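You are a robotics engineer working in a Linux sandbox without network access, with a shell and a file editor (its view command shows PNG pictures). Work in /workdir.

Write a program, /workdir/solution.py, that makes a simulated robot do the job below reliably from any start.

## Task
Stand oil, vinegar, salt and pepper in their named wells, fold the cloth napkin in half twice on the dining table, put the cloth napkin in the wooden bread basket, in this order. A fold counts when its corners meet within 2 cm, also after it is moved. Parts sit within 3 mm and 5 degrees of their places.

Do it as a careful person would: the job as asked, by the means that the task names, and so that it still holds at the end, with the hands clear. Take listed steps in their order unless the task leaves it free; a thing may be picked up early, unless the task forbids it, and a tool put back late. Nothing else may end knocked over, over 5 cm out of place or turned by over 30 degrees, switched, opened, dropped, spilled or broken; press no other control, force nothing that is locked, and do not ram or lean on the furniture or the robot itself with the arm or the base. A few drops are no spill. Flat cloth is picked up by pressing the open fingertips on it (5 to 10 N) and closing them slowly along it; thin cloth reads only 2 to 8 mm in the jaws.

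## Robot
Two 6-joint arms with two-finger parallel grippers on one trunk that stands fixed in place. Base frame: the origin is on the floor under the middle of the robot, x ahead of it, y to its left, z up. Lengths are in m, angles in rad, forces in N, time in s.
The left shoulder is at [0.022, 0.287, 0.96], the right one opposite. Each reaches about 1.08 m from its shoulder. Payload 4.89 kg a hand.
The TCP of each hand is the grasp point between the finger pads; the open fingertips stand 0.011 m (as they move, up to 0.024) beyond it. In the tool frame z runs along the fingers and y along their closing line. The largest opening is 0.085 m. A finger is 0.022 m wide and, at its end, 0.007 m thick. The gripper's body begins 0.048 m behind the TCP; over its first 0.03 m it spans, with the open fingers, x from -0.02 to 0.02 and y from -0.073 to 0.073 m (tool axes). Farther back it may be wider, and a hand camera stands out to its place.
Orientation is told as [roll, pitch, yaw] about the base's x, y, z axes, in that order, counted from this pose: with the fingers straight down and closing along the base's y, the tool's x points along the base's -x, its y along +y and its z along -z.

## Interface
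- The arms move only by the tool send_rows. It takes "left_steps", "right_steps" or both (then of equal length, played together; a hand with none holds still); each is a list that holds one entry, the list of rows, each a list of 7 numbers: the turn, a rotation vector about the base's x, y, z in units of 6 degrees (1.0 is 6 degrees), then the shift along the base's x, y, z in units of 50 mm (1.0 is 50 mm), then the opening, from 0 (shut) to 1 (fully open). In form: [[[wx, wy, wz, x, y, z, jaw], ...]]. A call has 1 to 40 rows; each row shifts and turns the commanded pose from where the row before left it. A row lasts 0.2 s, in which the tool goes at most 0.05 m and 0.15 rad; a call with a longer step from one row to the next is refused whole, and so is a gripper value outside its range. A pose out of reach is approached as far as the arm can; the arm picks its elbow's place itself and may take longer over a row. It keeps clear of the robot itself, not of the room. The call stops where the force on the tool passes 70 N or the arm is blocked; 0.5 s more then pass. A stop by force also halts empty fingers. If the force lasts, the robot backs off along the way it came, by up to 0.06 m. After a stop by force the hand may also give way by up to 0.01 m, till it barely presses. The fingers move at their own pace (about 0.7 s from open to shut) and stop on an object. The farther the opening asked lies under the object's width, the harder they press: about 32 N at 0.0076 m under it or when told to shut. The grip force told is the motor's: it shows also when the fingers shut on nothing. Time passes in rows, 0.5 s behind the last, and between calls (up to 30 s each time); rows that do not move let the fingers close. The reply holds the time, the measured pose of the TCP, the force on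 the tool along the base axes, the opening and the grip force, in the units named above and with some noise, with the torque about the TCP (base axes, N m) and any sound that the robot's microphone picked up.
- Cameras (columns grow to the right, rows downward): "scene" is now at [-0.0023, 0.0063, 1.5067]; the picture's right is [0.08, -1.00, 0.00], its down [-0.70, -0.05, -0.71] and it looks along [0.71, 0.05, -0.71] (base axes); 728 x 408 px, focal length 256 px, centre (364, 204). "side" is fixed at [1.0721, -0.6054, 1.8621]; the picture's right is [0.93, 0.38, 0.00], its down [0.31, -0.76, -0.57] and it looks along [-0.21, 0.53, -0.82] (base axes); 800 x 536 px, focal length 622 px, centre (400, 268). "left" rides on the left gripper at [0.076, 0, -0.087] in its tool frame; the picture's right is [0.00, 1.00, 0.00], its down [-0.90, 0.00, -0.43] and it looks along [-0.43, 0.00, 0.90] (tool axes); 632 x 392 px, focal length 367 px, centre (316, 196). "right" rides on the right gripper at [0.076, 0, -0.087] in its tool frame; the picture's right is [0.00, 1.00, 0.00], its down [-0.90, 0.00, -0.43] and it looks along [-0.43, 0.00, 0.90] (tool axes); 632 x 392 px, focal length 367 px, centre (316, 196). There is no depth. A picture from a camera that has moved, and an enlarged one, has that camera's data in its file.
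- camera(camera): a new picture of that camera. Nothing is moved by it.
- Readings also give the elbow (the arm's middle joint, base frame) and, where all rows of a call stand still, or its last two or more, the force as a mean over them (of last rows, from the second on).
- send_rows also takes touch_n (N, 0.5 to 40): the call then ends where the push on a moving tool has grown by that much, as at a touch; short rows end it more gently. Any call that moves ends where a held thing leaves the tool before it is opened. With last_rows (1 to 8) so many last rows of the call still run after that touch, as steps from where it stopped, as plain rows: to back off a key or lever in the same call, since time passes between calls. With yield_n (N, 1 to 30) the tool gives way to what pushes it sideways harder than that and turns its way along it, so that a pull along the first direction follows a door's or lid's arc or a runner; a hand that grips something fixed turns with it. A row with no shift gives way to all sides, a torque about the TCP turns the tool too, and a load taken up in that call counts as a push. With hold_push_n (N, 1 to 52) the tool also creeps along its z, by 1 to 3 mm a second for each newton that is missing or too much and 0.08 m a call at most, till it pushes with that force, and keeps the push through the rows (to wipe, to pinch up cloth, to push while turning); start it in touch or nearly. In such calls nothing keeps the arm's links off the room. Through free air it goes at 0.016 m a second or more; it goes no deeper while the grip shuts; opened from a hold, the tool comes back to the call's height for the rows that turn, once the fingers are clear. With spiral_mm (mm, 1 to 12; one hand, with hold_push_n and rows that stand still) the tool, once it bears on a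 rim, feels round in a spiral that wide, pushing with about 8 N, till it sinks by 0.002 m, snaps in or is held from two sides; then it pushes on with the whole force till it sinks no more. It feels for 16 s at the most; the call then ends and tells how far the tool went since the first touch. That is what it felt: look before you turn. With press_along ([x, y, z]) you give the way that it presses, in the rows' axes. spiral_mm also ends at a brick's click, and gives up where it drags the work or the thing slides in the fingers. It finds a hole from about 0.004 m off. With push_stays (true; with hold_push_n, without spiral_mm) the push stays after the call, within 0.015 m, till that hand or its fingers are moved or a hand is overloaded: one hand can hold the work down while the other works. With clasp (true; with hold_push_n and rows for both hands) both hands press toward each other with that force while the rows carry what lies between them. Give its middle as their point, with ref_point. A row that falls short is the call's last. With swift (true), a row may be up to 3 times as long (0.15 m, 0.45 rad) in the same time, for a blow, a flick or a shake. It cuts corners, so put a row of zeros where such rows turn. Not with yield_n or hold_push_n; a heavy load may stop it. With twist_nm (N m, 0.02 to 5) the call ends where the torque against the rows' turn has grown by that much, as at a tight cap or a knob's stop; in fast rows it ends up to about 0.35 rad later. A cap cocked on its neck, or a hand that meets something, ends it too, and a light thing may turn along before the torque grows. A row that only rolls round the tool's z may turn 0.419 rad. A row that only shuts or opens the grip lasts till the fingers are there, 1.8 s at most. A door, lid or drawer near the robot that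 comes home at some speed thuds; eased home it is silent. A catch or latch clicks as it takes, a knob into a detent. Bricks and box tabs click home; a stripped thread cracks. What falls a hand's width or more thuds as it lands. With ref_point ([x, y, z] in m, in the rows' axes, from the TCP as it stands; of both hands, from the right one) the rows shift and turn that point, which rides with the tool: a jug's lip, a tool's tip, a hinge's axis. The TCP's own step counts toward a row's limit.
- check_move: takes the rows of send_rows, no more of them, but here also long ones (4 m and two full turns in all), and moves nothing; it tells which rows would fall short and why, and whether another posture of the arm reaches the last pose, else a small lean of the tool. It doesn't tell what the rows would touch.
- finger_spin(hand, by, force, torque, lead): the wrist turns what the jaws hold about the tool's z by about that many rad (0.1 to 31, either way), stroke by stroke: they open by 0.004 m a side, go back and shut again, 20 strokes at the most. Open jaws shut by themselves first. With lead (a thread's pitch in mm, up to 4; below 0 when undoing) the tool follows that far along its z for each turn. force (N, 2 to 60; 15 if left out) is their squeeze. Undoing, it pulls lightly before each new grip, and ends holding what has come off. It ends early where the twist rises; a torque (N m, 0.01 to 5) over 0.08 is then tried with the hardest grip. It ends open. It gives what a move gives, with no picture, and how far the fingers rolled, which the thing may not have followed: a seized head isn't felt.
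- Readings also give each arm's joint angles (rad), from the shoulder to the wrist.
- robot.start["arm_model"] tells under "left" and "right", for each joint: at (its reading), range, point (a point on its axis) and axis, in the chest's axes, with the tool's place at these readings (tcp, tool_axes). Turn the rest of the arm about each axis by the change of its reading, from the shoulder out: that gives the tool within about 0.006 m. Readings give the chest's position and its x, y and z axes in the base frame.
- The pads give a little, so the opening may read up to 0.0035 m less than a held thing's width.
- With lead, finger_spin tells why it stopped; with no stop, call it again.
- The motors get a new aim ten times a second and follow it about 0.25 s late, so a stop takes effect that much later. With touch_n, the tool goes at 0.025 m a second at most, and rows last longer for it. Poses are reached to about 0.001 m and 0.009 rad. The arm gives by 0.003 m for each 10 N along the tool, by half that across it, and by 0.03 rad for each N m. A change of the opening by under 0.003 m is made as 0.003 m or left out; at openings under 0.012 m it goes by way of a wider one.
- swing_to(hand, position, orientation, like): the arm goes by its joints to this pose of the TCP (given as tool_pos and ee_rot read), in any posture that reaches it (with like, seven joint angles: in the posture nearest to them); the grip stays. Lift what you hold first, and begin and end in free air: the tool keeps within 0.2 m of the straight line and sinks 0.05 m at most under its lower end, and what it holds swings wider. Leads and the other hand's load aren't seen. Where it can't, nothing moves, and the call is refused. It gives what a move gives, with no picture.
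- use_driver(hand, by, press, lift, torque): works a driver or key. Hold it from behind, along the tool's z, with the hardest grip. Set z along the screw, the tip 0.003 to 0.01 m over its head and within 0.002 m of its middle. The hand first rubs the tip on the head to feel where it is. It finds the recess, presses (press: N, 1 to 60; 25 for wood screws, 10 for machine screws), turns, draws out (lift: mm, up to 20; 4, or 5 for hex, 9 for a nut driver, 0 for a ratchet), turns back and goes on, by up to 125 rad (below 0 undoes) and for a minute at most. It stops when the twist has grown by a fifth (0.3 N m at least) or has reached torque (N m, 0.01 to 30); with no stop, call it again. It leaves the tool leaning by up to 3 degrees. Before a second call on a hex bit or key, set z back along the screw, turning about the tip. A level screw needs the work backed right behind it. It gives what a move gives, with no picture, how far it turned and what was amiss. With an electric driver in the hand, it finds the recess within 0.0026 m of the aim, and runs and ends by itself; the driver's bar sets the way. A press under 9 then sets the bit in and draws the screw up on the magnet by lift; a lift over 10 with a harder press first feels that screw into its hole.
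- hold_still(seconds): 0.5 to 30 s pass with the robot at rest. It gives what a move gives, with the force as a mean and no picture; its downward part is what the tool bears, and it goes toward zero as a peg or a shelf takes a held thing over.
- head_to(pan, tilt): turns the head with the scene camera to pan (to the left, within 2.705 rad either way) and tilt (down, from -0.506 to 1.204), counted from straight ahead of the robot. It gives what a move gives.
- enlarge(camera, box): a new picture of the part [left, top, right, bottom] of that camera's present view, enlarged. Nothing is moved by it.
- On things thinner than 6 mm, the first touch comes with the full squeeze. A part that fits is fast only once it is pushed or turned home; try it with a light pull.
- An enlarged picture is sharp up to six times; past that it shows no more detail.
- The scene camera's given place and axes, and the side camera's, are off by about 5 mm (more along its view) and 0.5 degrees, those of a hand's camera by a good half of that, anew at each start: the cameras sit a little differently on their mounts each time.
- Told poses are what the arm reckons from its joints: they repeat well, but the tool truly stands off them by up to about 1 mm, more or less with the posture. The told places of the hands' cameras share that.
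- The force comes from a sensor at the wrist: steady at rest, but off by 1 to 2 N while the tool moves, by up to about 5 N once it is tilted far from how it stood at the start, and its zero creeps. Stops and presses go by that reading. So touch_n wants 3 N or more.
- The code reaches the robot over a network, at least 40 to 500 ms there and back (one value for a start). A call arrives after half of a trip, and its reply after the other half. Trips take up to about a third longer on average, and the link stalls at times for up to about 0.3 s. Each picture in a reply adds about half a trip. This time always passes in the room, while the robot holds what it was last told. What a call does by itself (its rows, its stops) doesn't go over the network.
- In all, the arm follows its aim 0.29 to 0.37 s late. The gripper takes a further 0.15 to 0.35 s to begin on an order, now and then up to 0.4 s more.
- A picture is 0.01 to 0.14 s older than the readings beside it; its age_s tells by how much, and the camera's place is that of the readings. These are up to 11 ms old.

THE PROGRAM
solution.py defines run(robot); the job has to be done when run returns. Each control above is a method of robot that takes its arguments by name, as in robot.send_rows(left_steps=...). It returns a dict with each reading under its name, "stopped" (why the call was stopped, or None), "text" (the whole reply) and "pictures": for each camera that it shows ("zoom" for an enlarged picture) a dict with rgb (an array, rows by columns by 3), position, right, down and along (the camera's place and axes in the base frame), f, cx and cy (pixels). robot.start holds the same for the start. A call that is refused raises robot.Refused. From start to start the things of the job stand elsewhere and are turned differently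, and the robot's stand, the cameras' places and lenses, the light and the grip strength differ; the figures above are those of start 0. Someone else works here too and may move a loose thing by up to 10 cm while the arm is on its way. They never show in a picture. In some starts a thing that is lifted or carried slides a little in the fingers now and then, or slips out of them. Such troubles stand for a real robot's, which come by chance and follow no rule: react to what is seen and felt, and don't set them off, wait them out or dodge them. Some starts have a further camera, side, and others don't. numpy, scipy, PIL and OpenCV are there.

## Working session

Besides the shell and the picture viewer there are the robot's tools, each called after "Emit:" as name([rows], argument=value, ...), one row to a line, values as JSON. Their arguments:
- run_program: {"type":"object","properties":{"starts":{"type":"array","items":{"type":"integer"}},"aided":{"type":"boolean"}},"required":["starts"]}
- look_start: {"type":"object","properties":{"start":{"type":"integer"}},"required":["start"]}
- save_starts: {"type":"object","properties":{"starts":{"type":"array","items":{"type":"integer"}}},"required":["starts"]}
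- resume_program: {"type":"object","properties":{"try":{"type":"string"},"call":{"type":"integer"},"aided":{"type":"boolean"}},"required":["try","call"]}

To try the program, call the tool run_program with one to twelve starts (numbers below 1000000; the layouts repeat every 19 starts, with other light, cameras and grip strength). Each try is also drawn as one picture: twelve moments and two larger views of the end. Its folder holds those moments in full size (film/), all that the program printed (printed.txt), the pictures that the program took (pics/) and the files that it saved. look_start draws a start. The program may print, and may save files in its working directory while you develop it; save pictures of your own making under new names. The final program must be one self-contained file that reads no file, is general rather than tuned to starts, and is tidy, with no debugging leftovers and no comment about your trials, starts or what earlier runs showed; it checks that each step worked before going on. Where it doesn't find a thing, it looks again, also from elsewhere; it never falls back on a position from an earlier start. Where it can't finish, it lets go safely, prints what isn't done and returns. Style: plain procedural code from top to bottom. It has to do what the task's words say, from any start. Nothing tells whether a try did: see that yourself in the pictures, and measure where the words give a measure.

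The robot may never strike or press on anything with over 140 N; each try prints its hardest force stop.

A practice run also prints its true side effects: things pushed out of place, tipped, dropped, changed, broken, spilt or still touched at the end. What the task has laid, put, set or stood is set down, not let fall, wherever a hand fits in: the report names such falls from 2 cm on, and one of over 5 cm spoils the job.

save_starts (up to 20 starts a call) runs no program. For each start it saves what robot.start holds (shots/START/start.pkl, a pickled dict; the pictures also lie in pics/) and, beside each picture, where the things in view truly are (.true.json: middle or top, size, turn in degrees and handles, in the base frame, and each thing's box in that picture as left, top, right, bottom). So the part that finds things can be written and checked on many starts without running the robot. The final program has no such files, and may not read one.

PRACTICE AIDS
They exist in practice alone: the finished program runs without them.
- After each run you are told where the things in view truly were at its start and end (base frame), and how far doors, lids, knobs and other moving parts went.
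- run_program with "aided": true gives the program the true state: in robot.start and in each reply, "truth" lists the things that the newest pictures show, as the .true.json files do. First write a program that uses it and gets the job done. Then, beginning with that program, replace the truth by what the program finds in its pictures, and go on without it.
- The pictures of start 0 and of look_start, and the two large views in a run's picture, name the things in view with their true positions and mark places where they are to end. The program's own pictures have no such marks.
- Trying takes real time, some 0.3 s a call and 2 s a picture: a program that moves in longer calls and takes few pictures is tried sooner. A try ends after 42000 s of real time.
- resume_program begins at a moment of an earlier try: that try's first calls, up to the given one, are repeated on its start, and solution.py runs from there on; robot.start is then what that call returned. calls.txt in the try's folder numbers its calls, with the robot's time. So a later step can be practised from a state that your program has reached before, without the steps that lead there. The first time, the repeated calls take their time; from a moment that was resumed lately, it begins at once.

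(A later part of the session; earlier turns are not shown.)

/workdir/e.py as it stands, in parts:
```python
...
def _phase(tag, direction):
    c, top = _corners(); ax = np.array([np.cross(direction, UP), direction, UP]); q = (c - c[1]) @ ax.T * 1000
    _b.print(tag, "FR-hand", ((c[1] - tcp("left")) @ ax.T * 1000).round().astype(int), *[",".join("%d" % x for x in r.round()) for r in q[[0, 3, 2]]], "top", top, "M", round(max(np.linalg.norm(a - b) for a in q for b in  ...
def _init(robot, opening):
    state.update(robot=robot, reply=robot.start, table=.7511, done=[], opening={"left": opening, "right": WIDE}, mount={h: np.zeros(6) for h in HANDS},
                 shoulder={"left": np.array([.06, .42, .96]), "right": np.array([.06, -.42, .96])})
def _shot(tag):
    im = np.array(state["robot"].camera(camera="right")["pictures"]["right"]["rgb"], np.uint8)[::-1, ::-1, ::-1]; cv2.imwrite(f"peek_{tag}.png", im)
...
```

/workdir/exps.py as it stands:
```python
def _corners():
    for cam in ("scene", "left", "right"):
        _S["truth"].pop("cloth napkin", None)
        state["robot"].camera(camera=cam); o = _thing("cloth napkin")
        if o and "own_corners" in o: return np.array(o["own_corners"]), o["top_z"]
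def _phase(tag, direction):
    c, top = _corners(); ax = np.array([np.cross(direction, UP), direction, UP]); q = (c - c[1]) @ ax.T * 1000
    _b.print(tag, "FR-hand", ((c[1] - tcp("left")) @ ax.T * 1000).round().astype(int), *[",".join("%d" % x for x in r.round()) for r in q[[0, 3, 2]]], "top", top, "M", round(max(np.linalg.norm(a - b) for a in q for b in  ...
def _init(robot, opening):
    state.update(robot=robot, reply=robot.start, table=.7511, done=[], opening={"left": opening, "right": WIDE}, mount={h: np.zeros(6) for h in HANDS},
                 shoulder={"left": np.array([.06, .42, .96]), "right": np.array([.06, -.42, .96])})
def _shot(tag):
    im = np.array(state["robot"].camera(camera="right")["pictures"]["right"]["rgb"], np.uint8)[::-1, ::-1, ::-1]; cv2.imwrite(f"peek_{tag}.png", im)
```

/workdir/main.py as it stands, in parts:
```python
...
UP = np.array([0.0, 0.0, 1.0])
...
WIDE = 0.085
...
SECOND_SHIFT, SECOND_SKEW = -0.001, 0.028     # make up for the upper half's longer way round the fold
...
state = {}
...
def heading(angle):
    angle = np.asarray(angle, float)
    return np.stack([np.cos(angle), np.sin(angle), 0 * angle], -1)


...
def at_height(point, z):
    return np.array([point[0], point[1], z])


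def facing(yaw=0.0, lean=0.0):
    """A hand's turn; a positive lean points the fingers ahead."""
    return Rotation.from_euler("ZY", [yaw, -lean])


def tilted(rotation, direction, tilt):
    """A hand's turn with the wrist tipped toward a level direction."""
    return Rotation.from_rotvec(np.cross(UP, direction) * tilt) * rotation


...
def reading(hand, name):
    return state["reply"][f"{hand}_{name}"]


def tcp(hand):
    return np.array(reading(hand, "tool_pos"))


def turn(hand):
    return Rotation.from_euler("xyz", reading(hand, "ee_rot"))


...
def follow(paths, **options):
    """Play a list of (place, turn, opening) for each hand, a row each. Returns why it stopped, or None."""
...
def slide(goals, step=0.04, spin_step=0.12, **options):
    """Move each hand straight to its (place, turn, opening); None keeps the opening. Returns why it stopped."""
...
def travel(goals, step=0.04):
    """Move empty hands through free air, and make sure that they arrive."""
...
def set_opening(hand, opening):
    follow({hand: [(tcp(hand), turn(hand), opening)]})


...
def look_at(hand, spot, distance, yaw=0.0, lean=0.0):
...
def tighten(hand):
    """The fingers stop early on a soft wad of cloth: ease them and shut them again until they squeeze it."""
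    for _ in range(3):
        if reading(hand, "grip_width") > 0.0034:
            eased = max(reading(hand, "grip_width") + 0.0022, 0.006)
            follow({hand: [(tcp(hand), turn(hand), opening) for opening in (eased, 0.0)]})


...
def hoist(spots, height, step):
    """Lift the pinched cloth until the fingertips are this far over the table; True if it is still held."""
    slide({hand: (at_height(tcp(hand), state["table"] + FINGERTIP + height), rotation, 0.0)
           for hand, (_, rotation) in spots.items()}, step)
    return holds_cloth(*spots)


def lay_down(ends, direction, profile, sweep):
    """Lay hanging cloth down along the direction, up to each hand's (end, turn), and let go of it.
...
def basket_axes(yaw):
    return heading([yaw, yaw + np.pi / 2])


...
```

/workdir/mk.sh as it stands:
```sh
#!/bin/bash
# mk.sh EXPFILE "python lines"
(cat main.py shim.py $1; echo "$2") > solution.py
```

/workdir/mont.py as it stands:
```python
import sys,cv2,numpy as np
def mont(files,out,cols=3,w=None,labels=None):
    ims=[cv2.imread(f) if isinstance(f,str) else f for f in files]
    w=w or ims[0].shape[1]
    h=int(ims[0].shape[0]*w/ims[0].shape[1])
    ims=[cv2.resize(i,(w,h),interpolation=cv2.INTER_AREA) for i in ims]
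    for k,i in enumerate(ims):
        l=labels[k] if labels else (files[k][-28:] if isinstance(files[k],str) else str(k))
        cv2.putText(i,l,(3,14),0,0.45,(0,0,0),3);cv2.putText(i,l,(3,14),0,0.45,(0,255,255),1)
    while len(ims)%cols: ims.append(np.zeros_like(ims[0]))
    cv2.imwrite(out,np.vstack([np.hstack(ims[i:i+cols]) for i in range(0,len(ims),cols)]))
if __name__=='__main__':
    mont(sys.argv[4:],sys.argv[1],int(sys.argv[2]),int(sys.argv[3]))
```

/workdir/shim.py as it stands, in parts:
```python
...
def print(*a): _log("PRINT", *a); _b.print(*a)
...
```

```bash
cd /workdir && grep -h stopped runs/044_start79[89]/log.txt | cut -c1-170 | head -3; cat > u.py <<'EOF'
import sys,glob,re,cv2,numpy as np
rows=[]
for d in sorted(glob.glob(f'runs/{sys.argv[1]}_*')):
    fs=glob.glob(d+'/peek_[0-9]*_*.png'); fs.sort(key=lambda f:int(re.search(r'peek_(\d+)',f).group(1)))
    if len(sys.argv)>2: fs=sorted(fs[:-1],key=lambda f:(float(re.search(r'([+-][\d.]+)\.png',f).group(1)) if sys.argv[2]=='n' else f.split('_')[-1]))+fs[-1:]
    fs+=glob.glob(d+'/peek_h.png'); row=[]
    for f in fs:
        im=cv2.resize(cv2.imread(f)[90:],(264,126),interpolation=cv2.INTER_AREA); cv2.putText(im,d.split('start')[1]+' '+f.split('peek_')[1][:-4],(2,12),0,.42,(0,255,255),1); row.append(im)
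    rows.append(row)
n=max(map(len,rows)); cv2.imwrite('my/a.png',np.vstack([np.hstack(r+[0*r[0]]*(n-len(r))) for r in rows]))
EOF
python3 u.py 044 n
```

```text
(no output)
```

View /workdir/my/a.png

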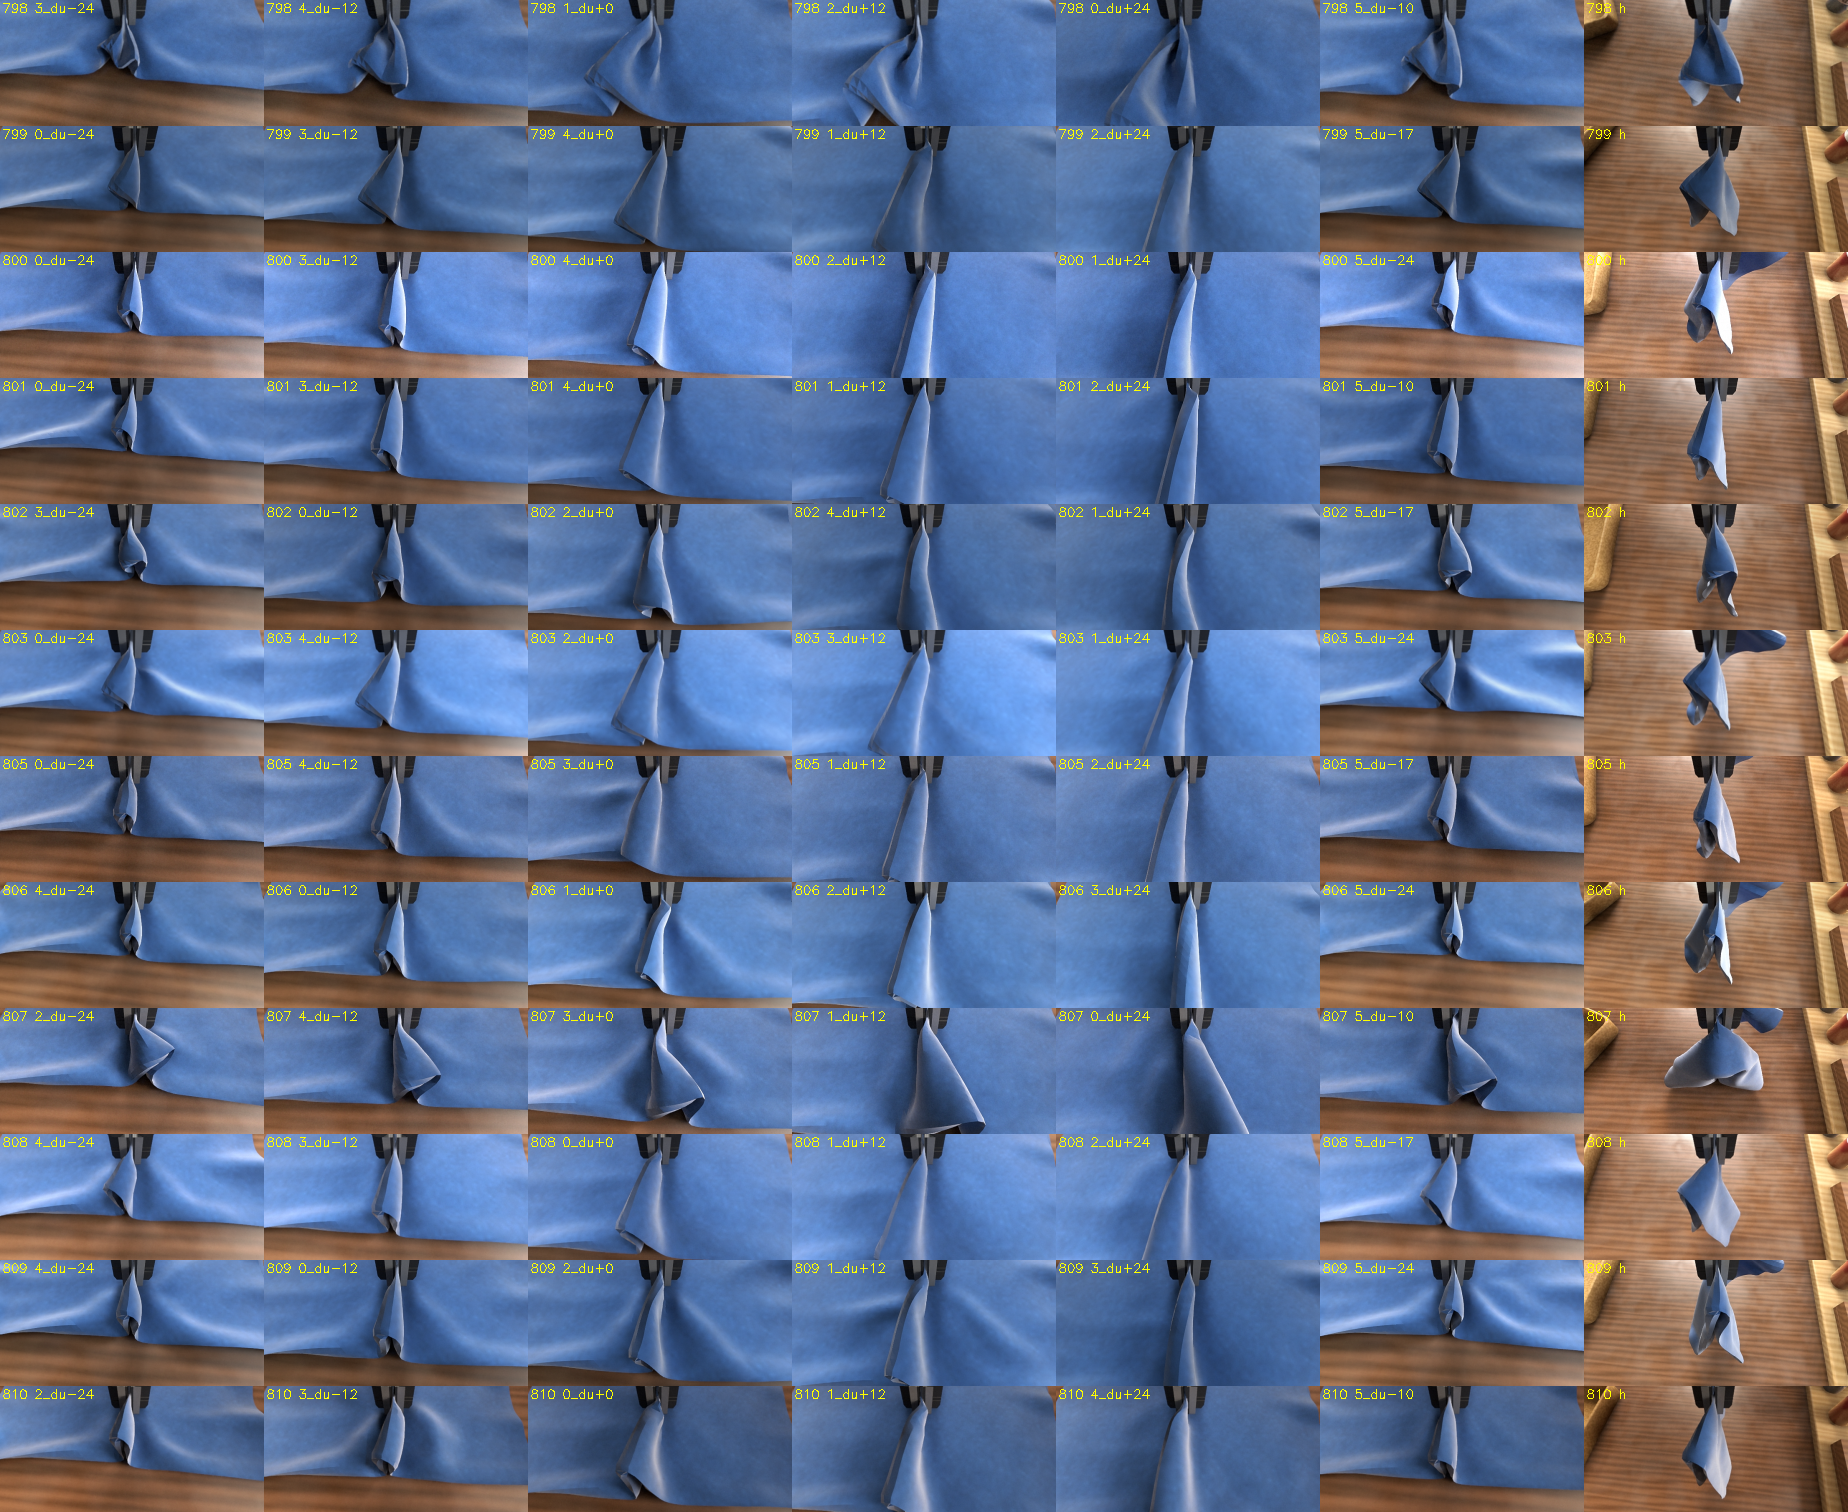

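```bash
cd /workdir; tail -8 runs/044_start810/log.txt | cut -c1-200; tail -12 runs/044_start810/calls.txt | tr '\n' ';'; ls runs/044_start810/film
```

```text
PH pinch du-10 0.0024
 193.5 #77 w2441 hoist  -> True
   widths ('left', 0.0024, 32.0, 0.93)
PH h 11,10 19,20 17,20 ^184 M29
 199.8 #82 w2518 lay_down  -> None
PH t 11,39 16,48 25,72 ^19 M76
PRINT 
END wall 2530 cpu 2
75 190.5 s send_rows;76 190.8 s camera;77 193.5 s send_rows;78 193.7 s camera;79 194.2 s camera;80 196.5 s send_rows;81 197.6 s send_rows;82 199.8 s send_rows;83 201.9 s send_rows;84 202.2 s camera;85 202.6 s camera;86 203.0 s camera;00_0s.png
01_26s.png
02_34s.png
03_54s.png
04_72s.png
05_84s.png
06_103s.png
07_115s.png
08_145s.png
09_169s.png
10_188s.png
11_203s.png
```

View /workdir/runs/044_start810/film.png

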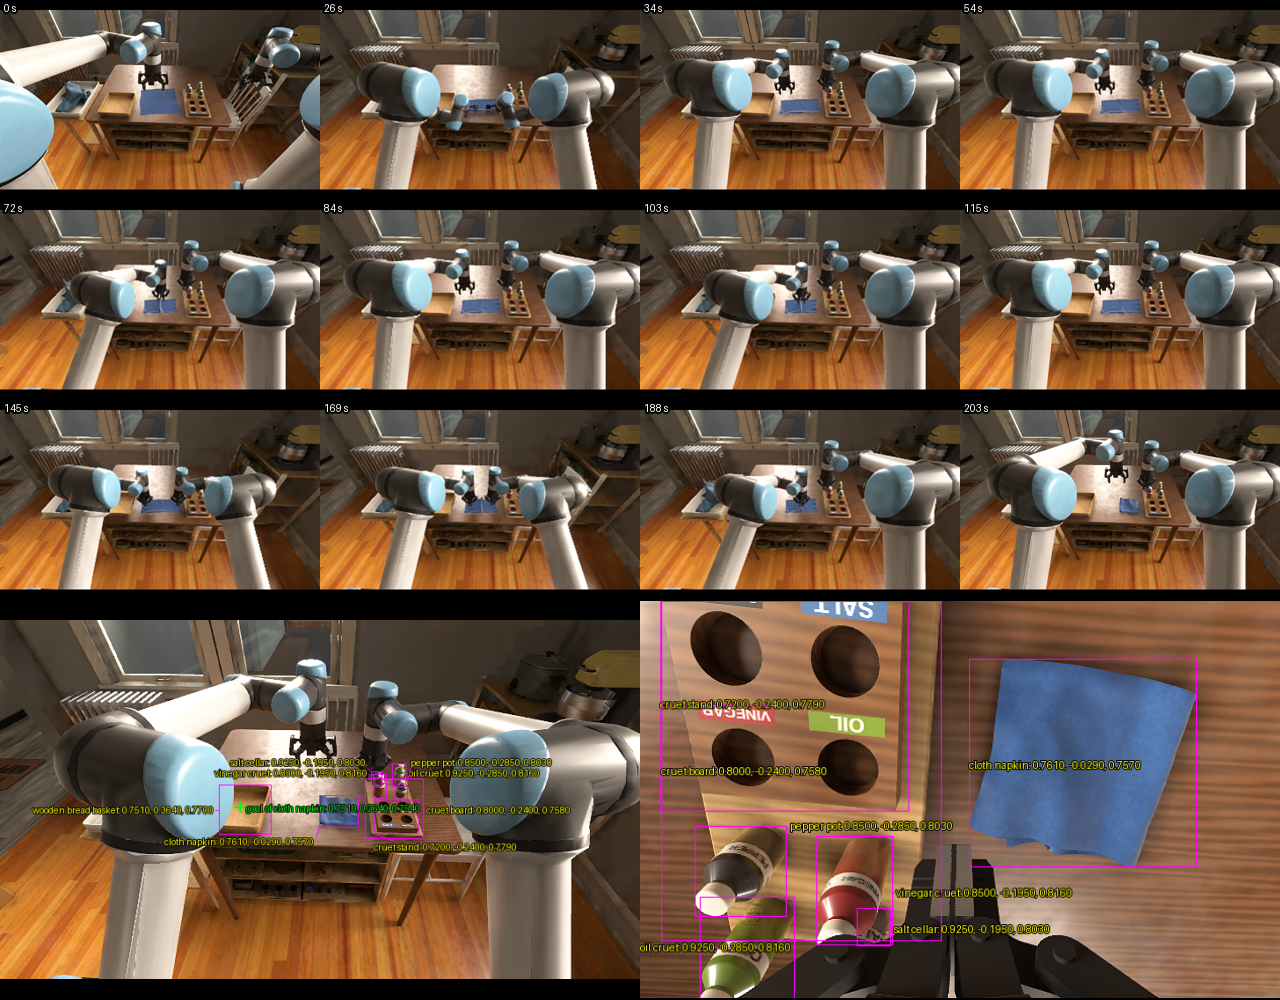

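```bash
cd /workdir && cat > v6.py <<'EOF'
def _run(robot):
    _init(robot, 0.0); state["opening"]["right"] = 0.0
    yaw = turn("left").as_euler("ZYX")[0] - SECOND_SKEW; rotation = turn("left"); left = heading(yaw + np.pi / 2); hang = (.302 - .065) / 2 + .005
    class R:
        def camera(self, **k): return robot.camera(**k)
        def send_rows(self, **k):
            r = robot.send_rows(**k); _b.print(len(k["left_steps"][0]), "rows", r["stopped"], r["left_tool_pos"], repr(r["text"][:330])); return r
    state["robot"] = R()
    profile = [(0.24, hang + 0.03, 0.15), (0.185, hang - 0.015, 0.25), (0.06, 0.016, 0.5), (0, 0.012, 0.5)]
    lay_down({"left": (at_height(tcp("left") + left * 0.08, state["table"]), rotation)}, left, profile, 0.035)
EOF
cat exps.py v6.py > e.py && ./mk.sh e.py ""
```

```text
(no output)
```

Emit:
resume_program(try="044_start810", call=79, aided=true)

```text
start 810: the program ran to its end; ended at 200 s after 3 calls; force stops 0; side effects: none; picture: runs/045_start810/film.png
truly, at the start (base frame, m): oil cruet middle [0.925, -0.285, 0.816], turned 0.0 degrees; vinegar cruet middle [0.85, -0.195, 0.816], turned 0.0 degrees; salt cellar middle [0.925, -0.195, 0.803], turned 0.0 degrees; pepper pot middle [0.85, -0.285, 0.803], turned 0.0 degrees; cloth napkin middle [0.821, 0.051, 0.751], its own corners [[0.686, -0.125, 0.751], [0.985, -0.085, 0.751], [0.952, 0.217, 0.751], [0.651, 0.177, 0.751]], 100% lying open; dining table top [1.0, 0.05, 0.75], turned 0.0 degrees; wooden bread basket top [0.751, 0.364, 0.754], turned -91.0 degrees; cruet stand middle [0.72, -0.24, 0.779], turned -90.0 degrees; cruet board middle [0.8, -0.24, 0.758], turned -90.0 degrees
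truly, at the end (base frame, m): oil cruet middle [0.925, -0.285, 0.816], turned 0.0 degrees; vinegar cruet middle [0.85, -0.195, 0.816], turned 0.0 degrees; salt cellar middle [0.925, -0.195, 0.803], turned 0.0 degrees; pepper pot middle [0.85, -0.285, 0.803], turned 0.0 degrees; cloth napkin middle [0.761, -0.029, 0.757], its own corners [[0.83, -0.07, 0.751], [0.824, -0.112, 0.751], [0.84, -0.036, 0.751], [0.833, -0.061, 0.751]], 26% lying open; dining table top [1.0, 0.05, 0.75], turned 0.0 degrees; wooden bread basket top [0.751, 0.364, 0.754], turned -91.0 degrees; cruet stand middle [0.72, -0.24, 0.779], turned -90.0 degrees; cruet board middle [0.8, -0.24, 0.758], turned -90.0 degrees; wooden bread basket middle [0.751, 0.364, 0.77], turned -91.0 degrees
truly, parts that move: green mailer right front ear turns from 90 (shut) to 0 (open) degrees: -0 at the start, -0 to -0 on the way, -0 at the end; green mailer front wall turns from 90 (shut) to 0 (open) degrees: 0 at the start, 0 to 0 on the way, 0 at the end; green mailer left front ear turns from 90 (shut) to 0 (open) degrees: -0 at the start, -0 to -0 on the way, -0 at the end
8 rows None [0.7643, -0.0673, 0.9293] 't: 196.5\nleft_tool_pos: [0.7643, -0.0673, 0.9293]\nleft_ee_rot: [-0.131, 0.005, 0.126]\nleft_force: [-1.4, 14.5, -1.8]\nleft_moment: [-1.14, -0.14, -0.25]\nleft_grip_width: 0.0024\nleft_grasp_force: 32.5\nleft_joint angles: [0.415, 0.918, 0.0, 0.792, 1.775, 1.456, 0.545]\nleft_elbow: [0.3658, 0.2771, 1.218]\nleft hand out of reach, appr'
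22 rows None [0.7642, -0.0677, 0.9282] 't: 197.6\nleft_tool_pos: [0.7642, -0.0677, 0.9282]\nleft_ee_rot: [-0.124, 0.007, 0.127]\nleft_force: [-1.8, 16.3, -2.1]\nleft_moment: [-1.29, -0.19, -0.27]\nleft_grip_width: 0.0024\nleft_grasp_force: 32.5\nleft_joint angles: [0.417, 0.923, 0.0, 0.785, 1.768, 1.463, 0.548]\nleft_elbow: [0.3671, 0.2761, 1.216]\nleft hand out of reach, appr'
6 rows None [0.758, -0.0287, 0.9411] 't: 199.8\nleft_tool_pos: [0.758, -0.0287, 0.9411]\nleft_ee_rot: [-0.089, 0.005, 0.133]\nleft_force: [-0.3, -0.2, 0.0]\nleft_moment: [0.04, -0.04, -0.02]\nleft_grip_width: 0.0252\nleft_grasp_force: 0.1\nleft_joint angles: [0.386, 0.848, 0.0, 0.885, 1.773, 1.491, 0.52]\nleft_elbow: [0.3529, 0.2939, 1.2411]\nright_tool_pos: [0.7401, -0.1295'
```

```bash
cd /workdir && cp main.py solution.py
```

```text
(no output)
```

```bash
cd /workdir && cat > v7.py <<'EOF'
def _lshot(tag):
    im = np.array(state["robot"].camera(camera="left")["pictures"]["left"]["rgb"], np.uint8)[::-1, ::-1, ::-1]; cv2.imwrite(f"peek_{tag}.png", im)
def _run(robot):
    _init(robot, 0.0); state["table"] = .7511
    yaw = turn("left").as_euler("ZYX")[0]; ahead, left = basket_axes(yaw); rotation = facing(yaw); hang = (.303 - .065) / 2 + .005
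    travel({"right": (np.array([.53, -.13, .93]), facing(.6, .9), WIDE)})
    hoist({"left": (None, rotation)}, hang + .035, .02); home = tcp("left")
    def show(k): _shot(f"{k}a"); _lshot(f"{k}b"); _phase(f"{k} w%.4f" % reading("left", "grip_width"), left)
    def go(du=0, dv=0, dz=0, lean=0, tilt=0, step=.02, spin=.12):
        slide({"left": (home + ahead * du + left * dv + UP * dz, tilted(facing(yaw, lean), left, tilt), 0.0)}, step, spin)
    show(0)
    _moves(go, show)
EOF
cat exps.py v7.py > e.py && ./mk.sh e.py "def _moves(go, show):
    go(dz=.04); go(dz=.04, lean=.7); _shot('1_'); go(dz=.04); go(); show(1)
    go(dz=-.04); go(du=.06, dz=-.04); _shot('2_'); go(du=.06); go(); show(2)
    go(dv=.1); go(dv=.04, dz=-.05); go(dv=-.02, du=.04, dz=-.09); _shot('3_'); go(dv=-.02, du=.04); go(); show(3)"
```

```text
(no output)
```

Emit:
resume_program(try="040_start2003", call=338, aided=true)

```text
start 2003: the program ran to its end; ended at 603 s after 30 calls; force stops 0; side effects: napkin is still touched; picture: runs/046_start2003/film.png
truly, at the start (base frame, m): oil cruet middle [0.925, -0.285, 0.816], turned 0.0 degrees; vinegar cruet middle [0.85, -0.195, 0.816], turned 0.0 degrees; salt cellar middle [0.925, -0.195, 0.803], turned 0.0 degrees; pepper pot middle [0.85, -0.285, 0.803], turned 0.0 degrees; cloth napkin middle [0.821, 0.051, 0.751], its own corners [[0.686, -0.125, 0.751], [0.985, -0.085, 0.751], [0.952, 0.217, 0.751], [0.651, 0.177, 0.751]], 100% lying open; dining table top [1.0, 0.05, 0.75], turned 0.0 degrees; wooden bread basket top [0.781, 0.388, 0.754], turned -119.0 degrees; cruet stand middle [0.72, -0.24, 0.779], turned -90.0 degrees; wooden bread basket middle [0.781, 0.388, 0.77], turned -119.0 degrees;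 cruet board middle [0.8, -0.24, 0.758], turned -90.0 degrees
truly, at the end (base frame, m): oil cruet middle [0.761, -0.204, 0.824], turned 0.0 degrees; vinegar cruet middle [0.761, -0.277, 0.824], turned 0.0 degrees; salt cellar middle [0.693, -0.205, 0.811], turned -171.0 degrees; pepper pot middle [0.692, -0.277, 0.811], turned 1.0 degrees; cloth napkin middle [0.754, 0.039, 0.86], its own corners [[0.816, 0.058, 0.778], [0.782, 0.034, 0.784], [0.813, 0.086, 0.787], [0.813, 0.074, 0.786]], 8% lying open; dining table top [1.0, 0.05, 0.75], turned 0.0 degrees; wooden bread basket top [0.781, 0.388, 0.754], turned -119.0 degrees; cruet stand middle [0.72, -0.24, 0.779], turned -90.0 degrees; cruet board middle [0.8, -0.24, 0.758], turned -90.0 degrees; wooden bread basket middle [0.781, 0.388, 0.77], turned -119.0 degrees
truly, parts that move: green mailer right front ear turns from 90 (shut) to 0 (open) degrees: -0 at the start, -0 to -0 on the way, -0 at the end; green mailer front wall turns from 90 (shut) to 0 (open) degrees: 0 at the start, 0 to 0 on the way, 0 at the end
0 w0.0023 FR-hand [  45  -14 -143] 19,22,-11 27,33,0 30,34,0 top 0.933 M 45
1 w0.0023 FR-hand [  29  -20 -148] 21,34,-8 21,56,3 18,68,3 top 0.933 M 71
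2 w0.0023 FR-hand [  29  -18 -148] 21,40,-7 21,55,2 17,67,3 top 0.934 M 70
3 w0.0023 FR-hand [  24   -6 -147] 37,19,-6 35,37,2 37,47,3 top 0.933 M 60
```

```bash
cd /workdir && cp main.py solution.py && python3 mont.py my/a.png 4 474 runs/046_start2003/peek_*.png
```

```text
(no output)
```

View /workdir/my/a.png

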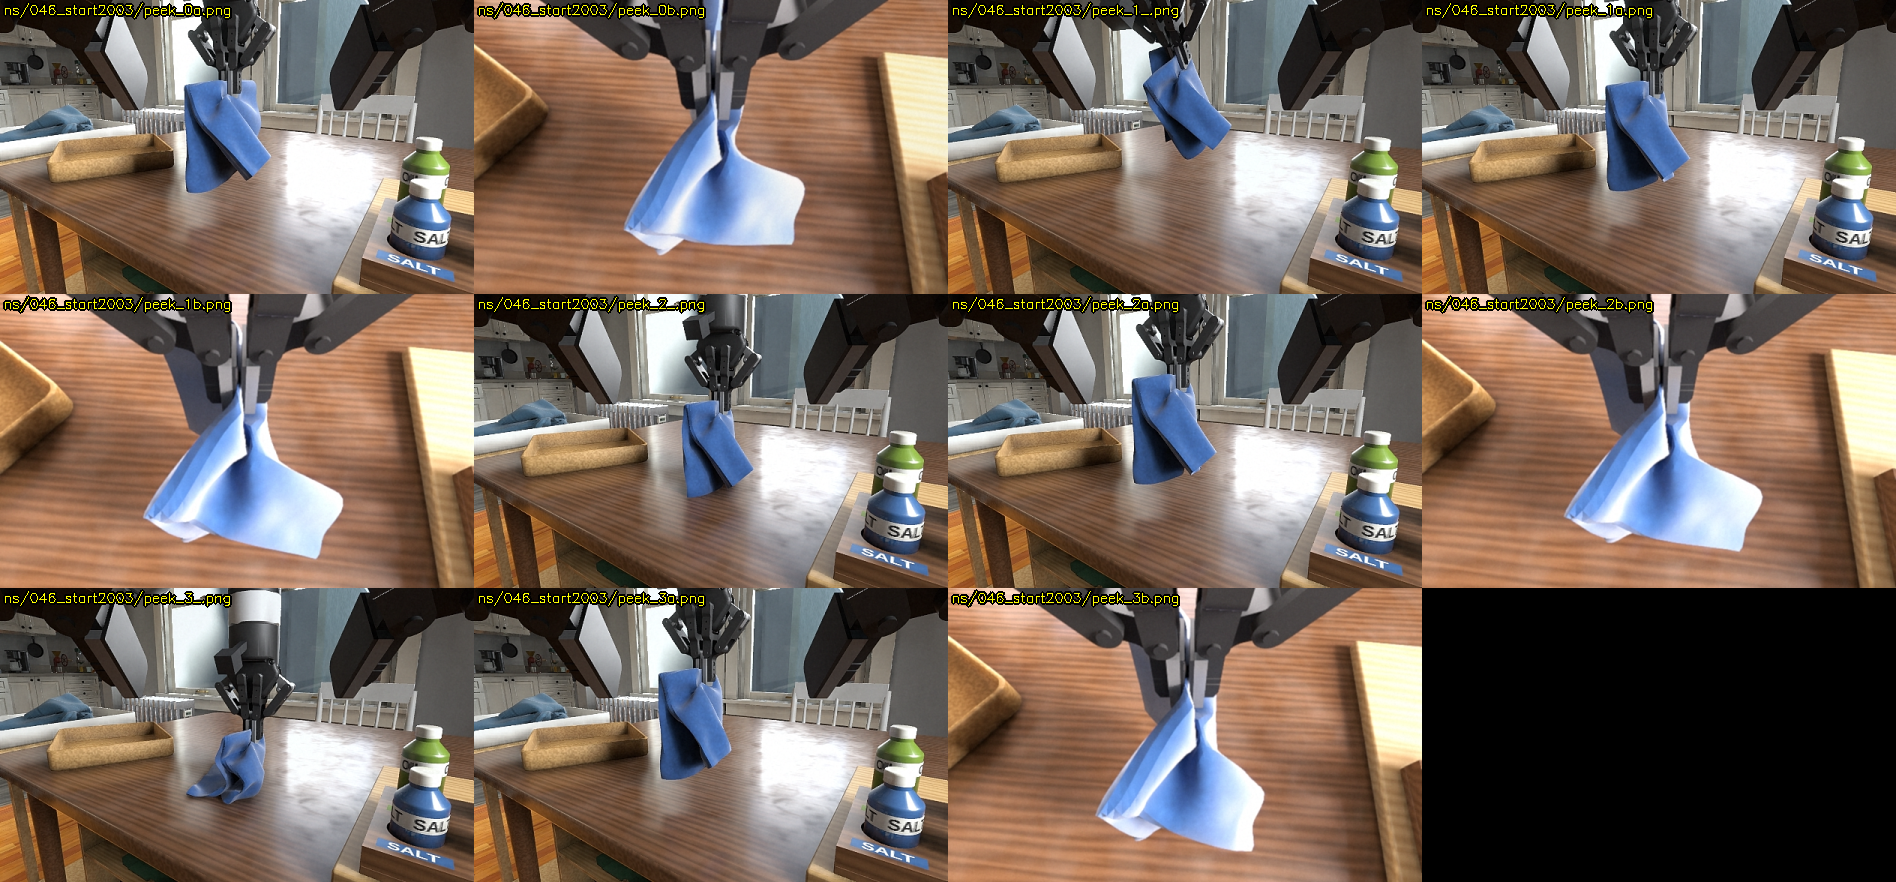

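```bash
cd /workdir && cat > v8.py <<'EOF'
def _lshot(tag):
    im = np.array(state["robot"].camera(camera="left")["pictures"]["left"]["rgb"], np.uint8)[::-1, ::-1, ::-1]; cv2.imwrite(f"peek_{tag}.png", im)
def _ease(w, up=0.0, du=0.0):
    home = tcp("left"); ahead = turn("left").apply([1, 0, 0])
    follow({"left": [(home + UP * up * k + ahead * du * k, turn("left"), w) for k in (0, 0, 1, 1)]})
def _shut():
    set_opening("left", 0.0); tighten("left"); _b.print("w", reading("left", "grip_width"), reading("left", "force"))
def _run(robot):
    _init(robot, 0.0); state["table"] = .7511
    yaw = turn("left").as_euler("ZYX")[0]; ahead, left = basket_axes(yaw); rotation = facing(yaw); hang = (.303 - .065) / 2 + .005; middle = tcp("left")
    _lshot("00"); _moves()
    hoist({"left": (None, rotation)}, hang + .035, .02); _lshot("8"); _phase("hang", left)
    profile = [(0.24, hang + 0.03, 0.15), (0.185, hang - 0.015, 0.25), (0.06, 0.016, 0.5), (0, 0.012, 0.5)]
    lay_down({"left": (at_height(middle + left * 0.08, state["table"]), rotation)}, left, profile, 0.035)
    look_at("left", at_height(middle + left * .03, .752), .36); _lshot("9"); _phase("table", left)
EOF
cat exps.py v8.py > e.py && ./mk.sh e.py "def _moves():
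    for k, w in enumerate((.008, .014, .02, .028)):
        _ease(w); _lshot(f'{k+1}a'); _shut(); _lshot(f'{k+1}b')"
```

```text
(no output)
```

Emit:
resume_program(try="040_start2003", call=338, aided=true)

```text
start 2003: the program ran to its end; ended at 611 s after 28 calls; force stops 0; side effects: none; picture: runs/047_start2003/film.png
truly, at the start (base frame, m): oil cruet middle [0.925, -0.285, 0.816], turned 0.0 degrees; vinegar cruet middle [0.85, -0.195, 0.816], turned 0.0 degrees; salt cellar middle [0.925, -0.195, 0.803], turned 0.0 degrees; pepper pot middle [0.85, -0.285, 0.803], turned 0.0 degrees; cloth napkin middle [0.821, 0.051, 0.751], its own corners [[0.686, -0.125, 0.751], [0.985, -0.085, 0.751], [0.952, 0.217, 0.751], [0.651, 0.177, 0.751]], 100% lying open; dining table top [1.0, 0.05, 0.75], turned 0.0 degrees; wooden bread basket top [0.781, 0.388, 0.754], turned -119.0 degrees; cruet stand middle [0.72, -0.24, 0.779], turned -90.0 degrees; wooden bread basket middle [0.781, 0.388, 0.77], turned -119.0 degrees; cruet board middle [0.8, -0.24, 0.758], turned -90.0 degrees
truly, at the end (base frame, m): oil cruet middle [0.761, -0.204, 0.824], turned 0.0 degrees; vinegar cruet middle [0.761, -0.277, 0.824], turned 0.0 degrees; salt cellar middle [0.693, -0.205, 0.811], turned -171.0 degrees; pepper pot middle [0.692, -0.277, 0.811], turned 1.0 degrees; cloth napkin middle [0.752, 0.071, 0.753], its own corners [[0.841, -0.001, 0.751], [0.839, 0.01, 0.755], [0.835, 0.013, 0.751], [0.83, 0.01, 0.751]], 27% lying open; dining table top [1.0, 0.05, 0.75], turned 0.0 degrees; wooden bread basket top [0.781, 0.388, 0.754], turned -119.0 degrees; cruet stand middle [0.72, -0.24, 0.779], turned -90.0 degrees; cruet board middle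 [0.8, -0.24, 0.758], turned -90.0 degrees; wooden bread basket middle [0.781, 0.388, 0.77], turned -119.0 degrees
truly, parts that move: green mailer right front ear turns from 90 (shut) to 0 (open) degrees: -0 at the start, -0 to -0 on the way, -0 at the end; green mailer front wall turns from 90 (shut) to 0 (open) degrees: 0 at the start, 0 to 0 on the way, 0 at the end
w 0.0023 [0.5, 0.4, 1.5]
w 0.0023 [0.0, -0.2, 0.5]
w 0.0028 [0.2, -0.1, 0.7]
w 0.0023 [-0.1, 0.1, 2.2]
hang FR-hand [  66  -16 -146] 9,4,-12 5,15,1 10,15,1 top 0.934 M 18
table FR-hand [ 112  -72 -252] 1,-11,-4 -9,1,-4 -4,4,-4 top 0.765 M 16
```

```bash
cd /workdir && cp main.py solution.py && python3 mont.py my/a.png 4 474 runs/047_start2003/peek_*.png
```

```text
(no output)
```

View /workdir/my/a.png

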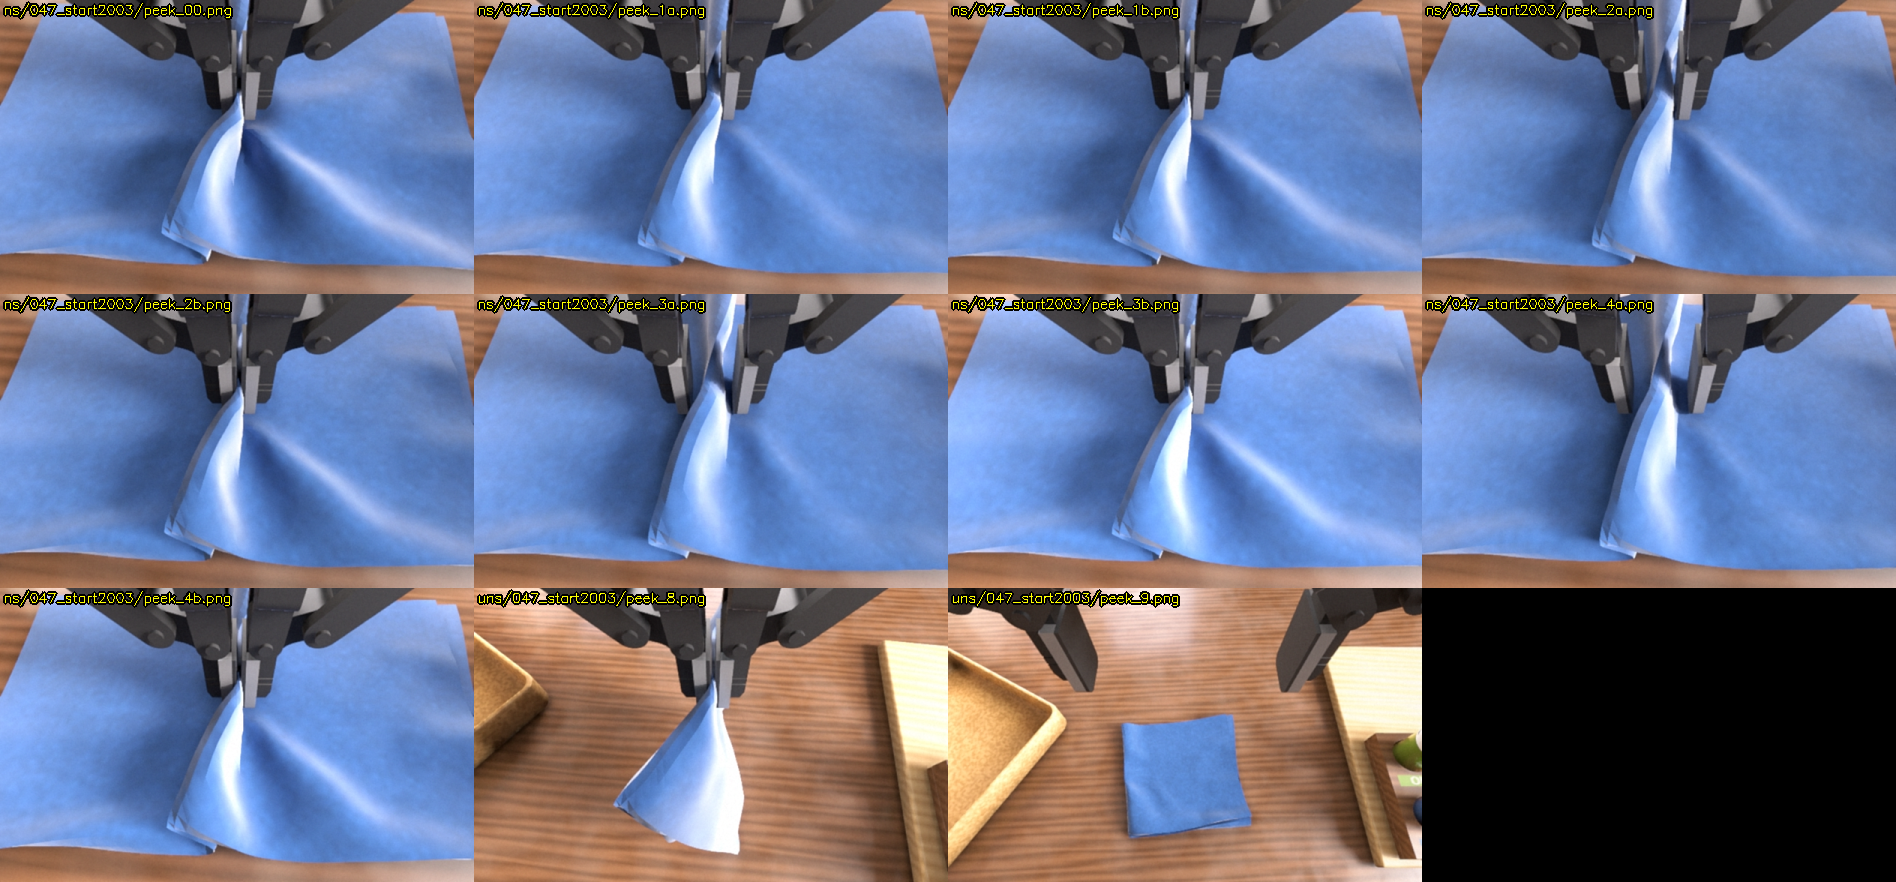

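```bash
cd /workdir && ./mk.sh e.py "def _moves():
    _ease(.009); _lshot('1a'); _shut(); _lshot('1b')"
```

```text
(no output)
```

Emit:
resume_program(try="040_start2003", call=338, aided=true)

```text
start 2003: the program ran to its end; ended at 598 s after 16 calls; force stops 0; side effects: none; picture: runs/048_start2003/film.png
truly, at the start (base frame, m): oil cruet middle [0.925, -0.285, 0.816], turned 0.0 degrees; vinegar cruet middle [0.85, -0.195, 0.816], turned 0.0 degrees; salt cellar middle [0.925, -0.195, 0.803], turned 0.0 degrees; pepper pot middle [0.85, -0.285, 0.803], turned 0.0 degrees; cloth napkin middle [0.821, 0.051, 0.751], its own corners [[0.686, -0.125, 0.751], [0.985, -0.085, 0.751], [0.952, 0.217, 0.751], [0.651, 0.177, 0.751]], 100% lying open; dining table top [1.0, 0.05, 0.75], turned 0.0 degrees; wooden bread basket top [0.781, 0.388, 0.754], turned -119.0 degrees; cruet stand middle [0.72, -0.24, 0.779], turned -90.0 degrees; wooden bread basket middle [0.781, 0.388, 0.77], turned -119.0 degrees; cruet board middle [0.8, -0.24, 0.758], turned -90.0 degrees
truly, at the end (base frame, m): oil cruet middle [0.761, -0.204, 0.824], turned 0.0 degrees; vinegar cruet middle [0.761, -0.277, 0.824], turned 0.0 degrees; salt cellar middle [0.693, -0.205, 0.811], turned -171.0 degrees; pepper pot middle [0.692, -0.277, 0.811], turned 1.0 degrees; cloth napkin middle [0.753, 0.072, 0.753], its own corners [[0.842, 0.004, 0.751], [0.84, 0.012, 0.755], [0.836, 0.014, 0.751], [0.832, 0.013, 0.752]], 27% lying open; dining table top [1.0, 0.05, 0.75], turned 0.0 degrees; wooden bread basket top [0.781, 0.388, 0.754], turned -119.0 degrees; cruet stand middle [0.72, -0.24, 0.779], turned -90.0 degrees; cruet board middle [0.8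, -0.24, 0.758], turned -90.0 degrees; wooden bread basket middle [0.781, 0.388, 0.77], turned -119.0 degrees
truly, parts that move: green mailer right front ear turns from 90 (shut) to 0 (open) degrees: -0 at the start, -0 to -0 on the way, -0 at the end; green mailer front wall turns from 90 (shut) to 0 (open) degrees: 0 at the start, 0 to 0 on the way, 0 at the end
w 0.0028 [0.7, 0.4, 2.1]
hang FR-hand [  67   -5 -147] 9,10,-7 5,14,3 9,15,2 top 0.933 M 18
table FR-hand [ 113  -70 -251] 1,-8,-4 -8,2,-3 -4,3,-4 top 0.765 M 13
```

Emit:
resume_program(try="037_start710", call=48, aided=true)

```text
start 710: the program ran to its end; ended at 132 s after 16 calls; force stops 0; side effects: none; picture: runs/049_start710/film.png
truly, at the start (base frame, m): oil cruet middle [0.925, -0.285, 0.816], turned 0.0 degrees; vinegar cruet middle [0.85, -0.195, 0.816], turned 0.0 degrees; salt cellar middle [0.925, -0.195, 0.803], turned 0.0 degrees; pepper pot middle [0.85, -0.285, 0.803], turned 0.0 degrees; cloth napkin middle [0.821, 0.051, 0.751], its own corners [[0.686, -0.125, 0.751], [0.985, -0.085, 0.751], [0.952, 0.217, 0.751], [0.651, 0.177, 0.751]], 100% lying open; dining table top [1.0, 0.05, 0.75], turned 0.0 degrees; wooden bread basket top [0.778, 0.388, 0.754], turned -64.0 degrees; cruet stand middle [0.72, -0.24, 0.779], turned -90.0 degrees; cruet board middle [0.8, -0.24, 0.758], turned -90.0 degrees; wooden bread basket middle [0.778, 0.388, 0.77], turned -64.0 degrees
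truly, at the end (base frame, m): oil cruet middle [0.925, -0.285, 0.816], turned 0.0 degrees; vinegar cruet middle [0.85, -0.195, 0.816], turned 0.0 degrees; salt cellar middle [0.925, -0.195, 0.803], turned 0.0 degrees; pepper pot middle [0.85, -0.285, 0.803], turned 0.0 degrees; cloth napkin middle [0.749, 0.07, 0.753], its own corners [[0.834, -0.006, 0.751], [0.83, 0.0, 0.755], [0.827, 0.005, 0.751], [0.824, 0.006, 0.751]], 27% lying open; dining table top [1.0, 0.05, 0.75], turned 0.0 degrees; wooden bread basket top [0.778, 0.388, 0.754], turned -64.0 degrees; cruet stand middle [0.72, -0.24, 0.779], turned -90.0 degrees; cruet board middle [0.8, -0.24, 0.758], turned -90.0 degrees; wooden bread basket middle [0.778, 0.388, 0.77], turned -64.0 degrees
truly, parts that move: green mailer right front ear turns from 90 (shut) to 0 (open) degrees: -0 at the start, -0 to -0 on the way, -0 at the end; green mailer front wall turns from 90 (shut) to 0 (open) degrees: 0 at the start, 0 to 0 on the way, 0 at the end; green mailer left front ear turns from 90 (shut) to 0 (open) degrees: -0 at the start, -0 to -0 on the way, -0 at the end
w 0.0029 [-0.1, 0.3, 2.5]
hang FR-hand [  60   -4 -155] 9,10,-7 4,12,5 6,12,2 top 0.93 M 15
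table FR-hand [  99  -80 -252] 3,-7,-4 -5,7,-4 -2,5,-4 top 0.765 M 16
```

```bash
cd /workdir && cp main.py solution.py && python3 mont.py my/a.png 5 380 runs/048_*/peek_*.png runs/049_*/peek_*.png
```

```text
(no output)
```

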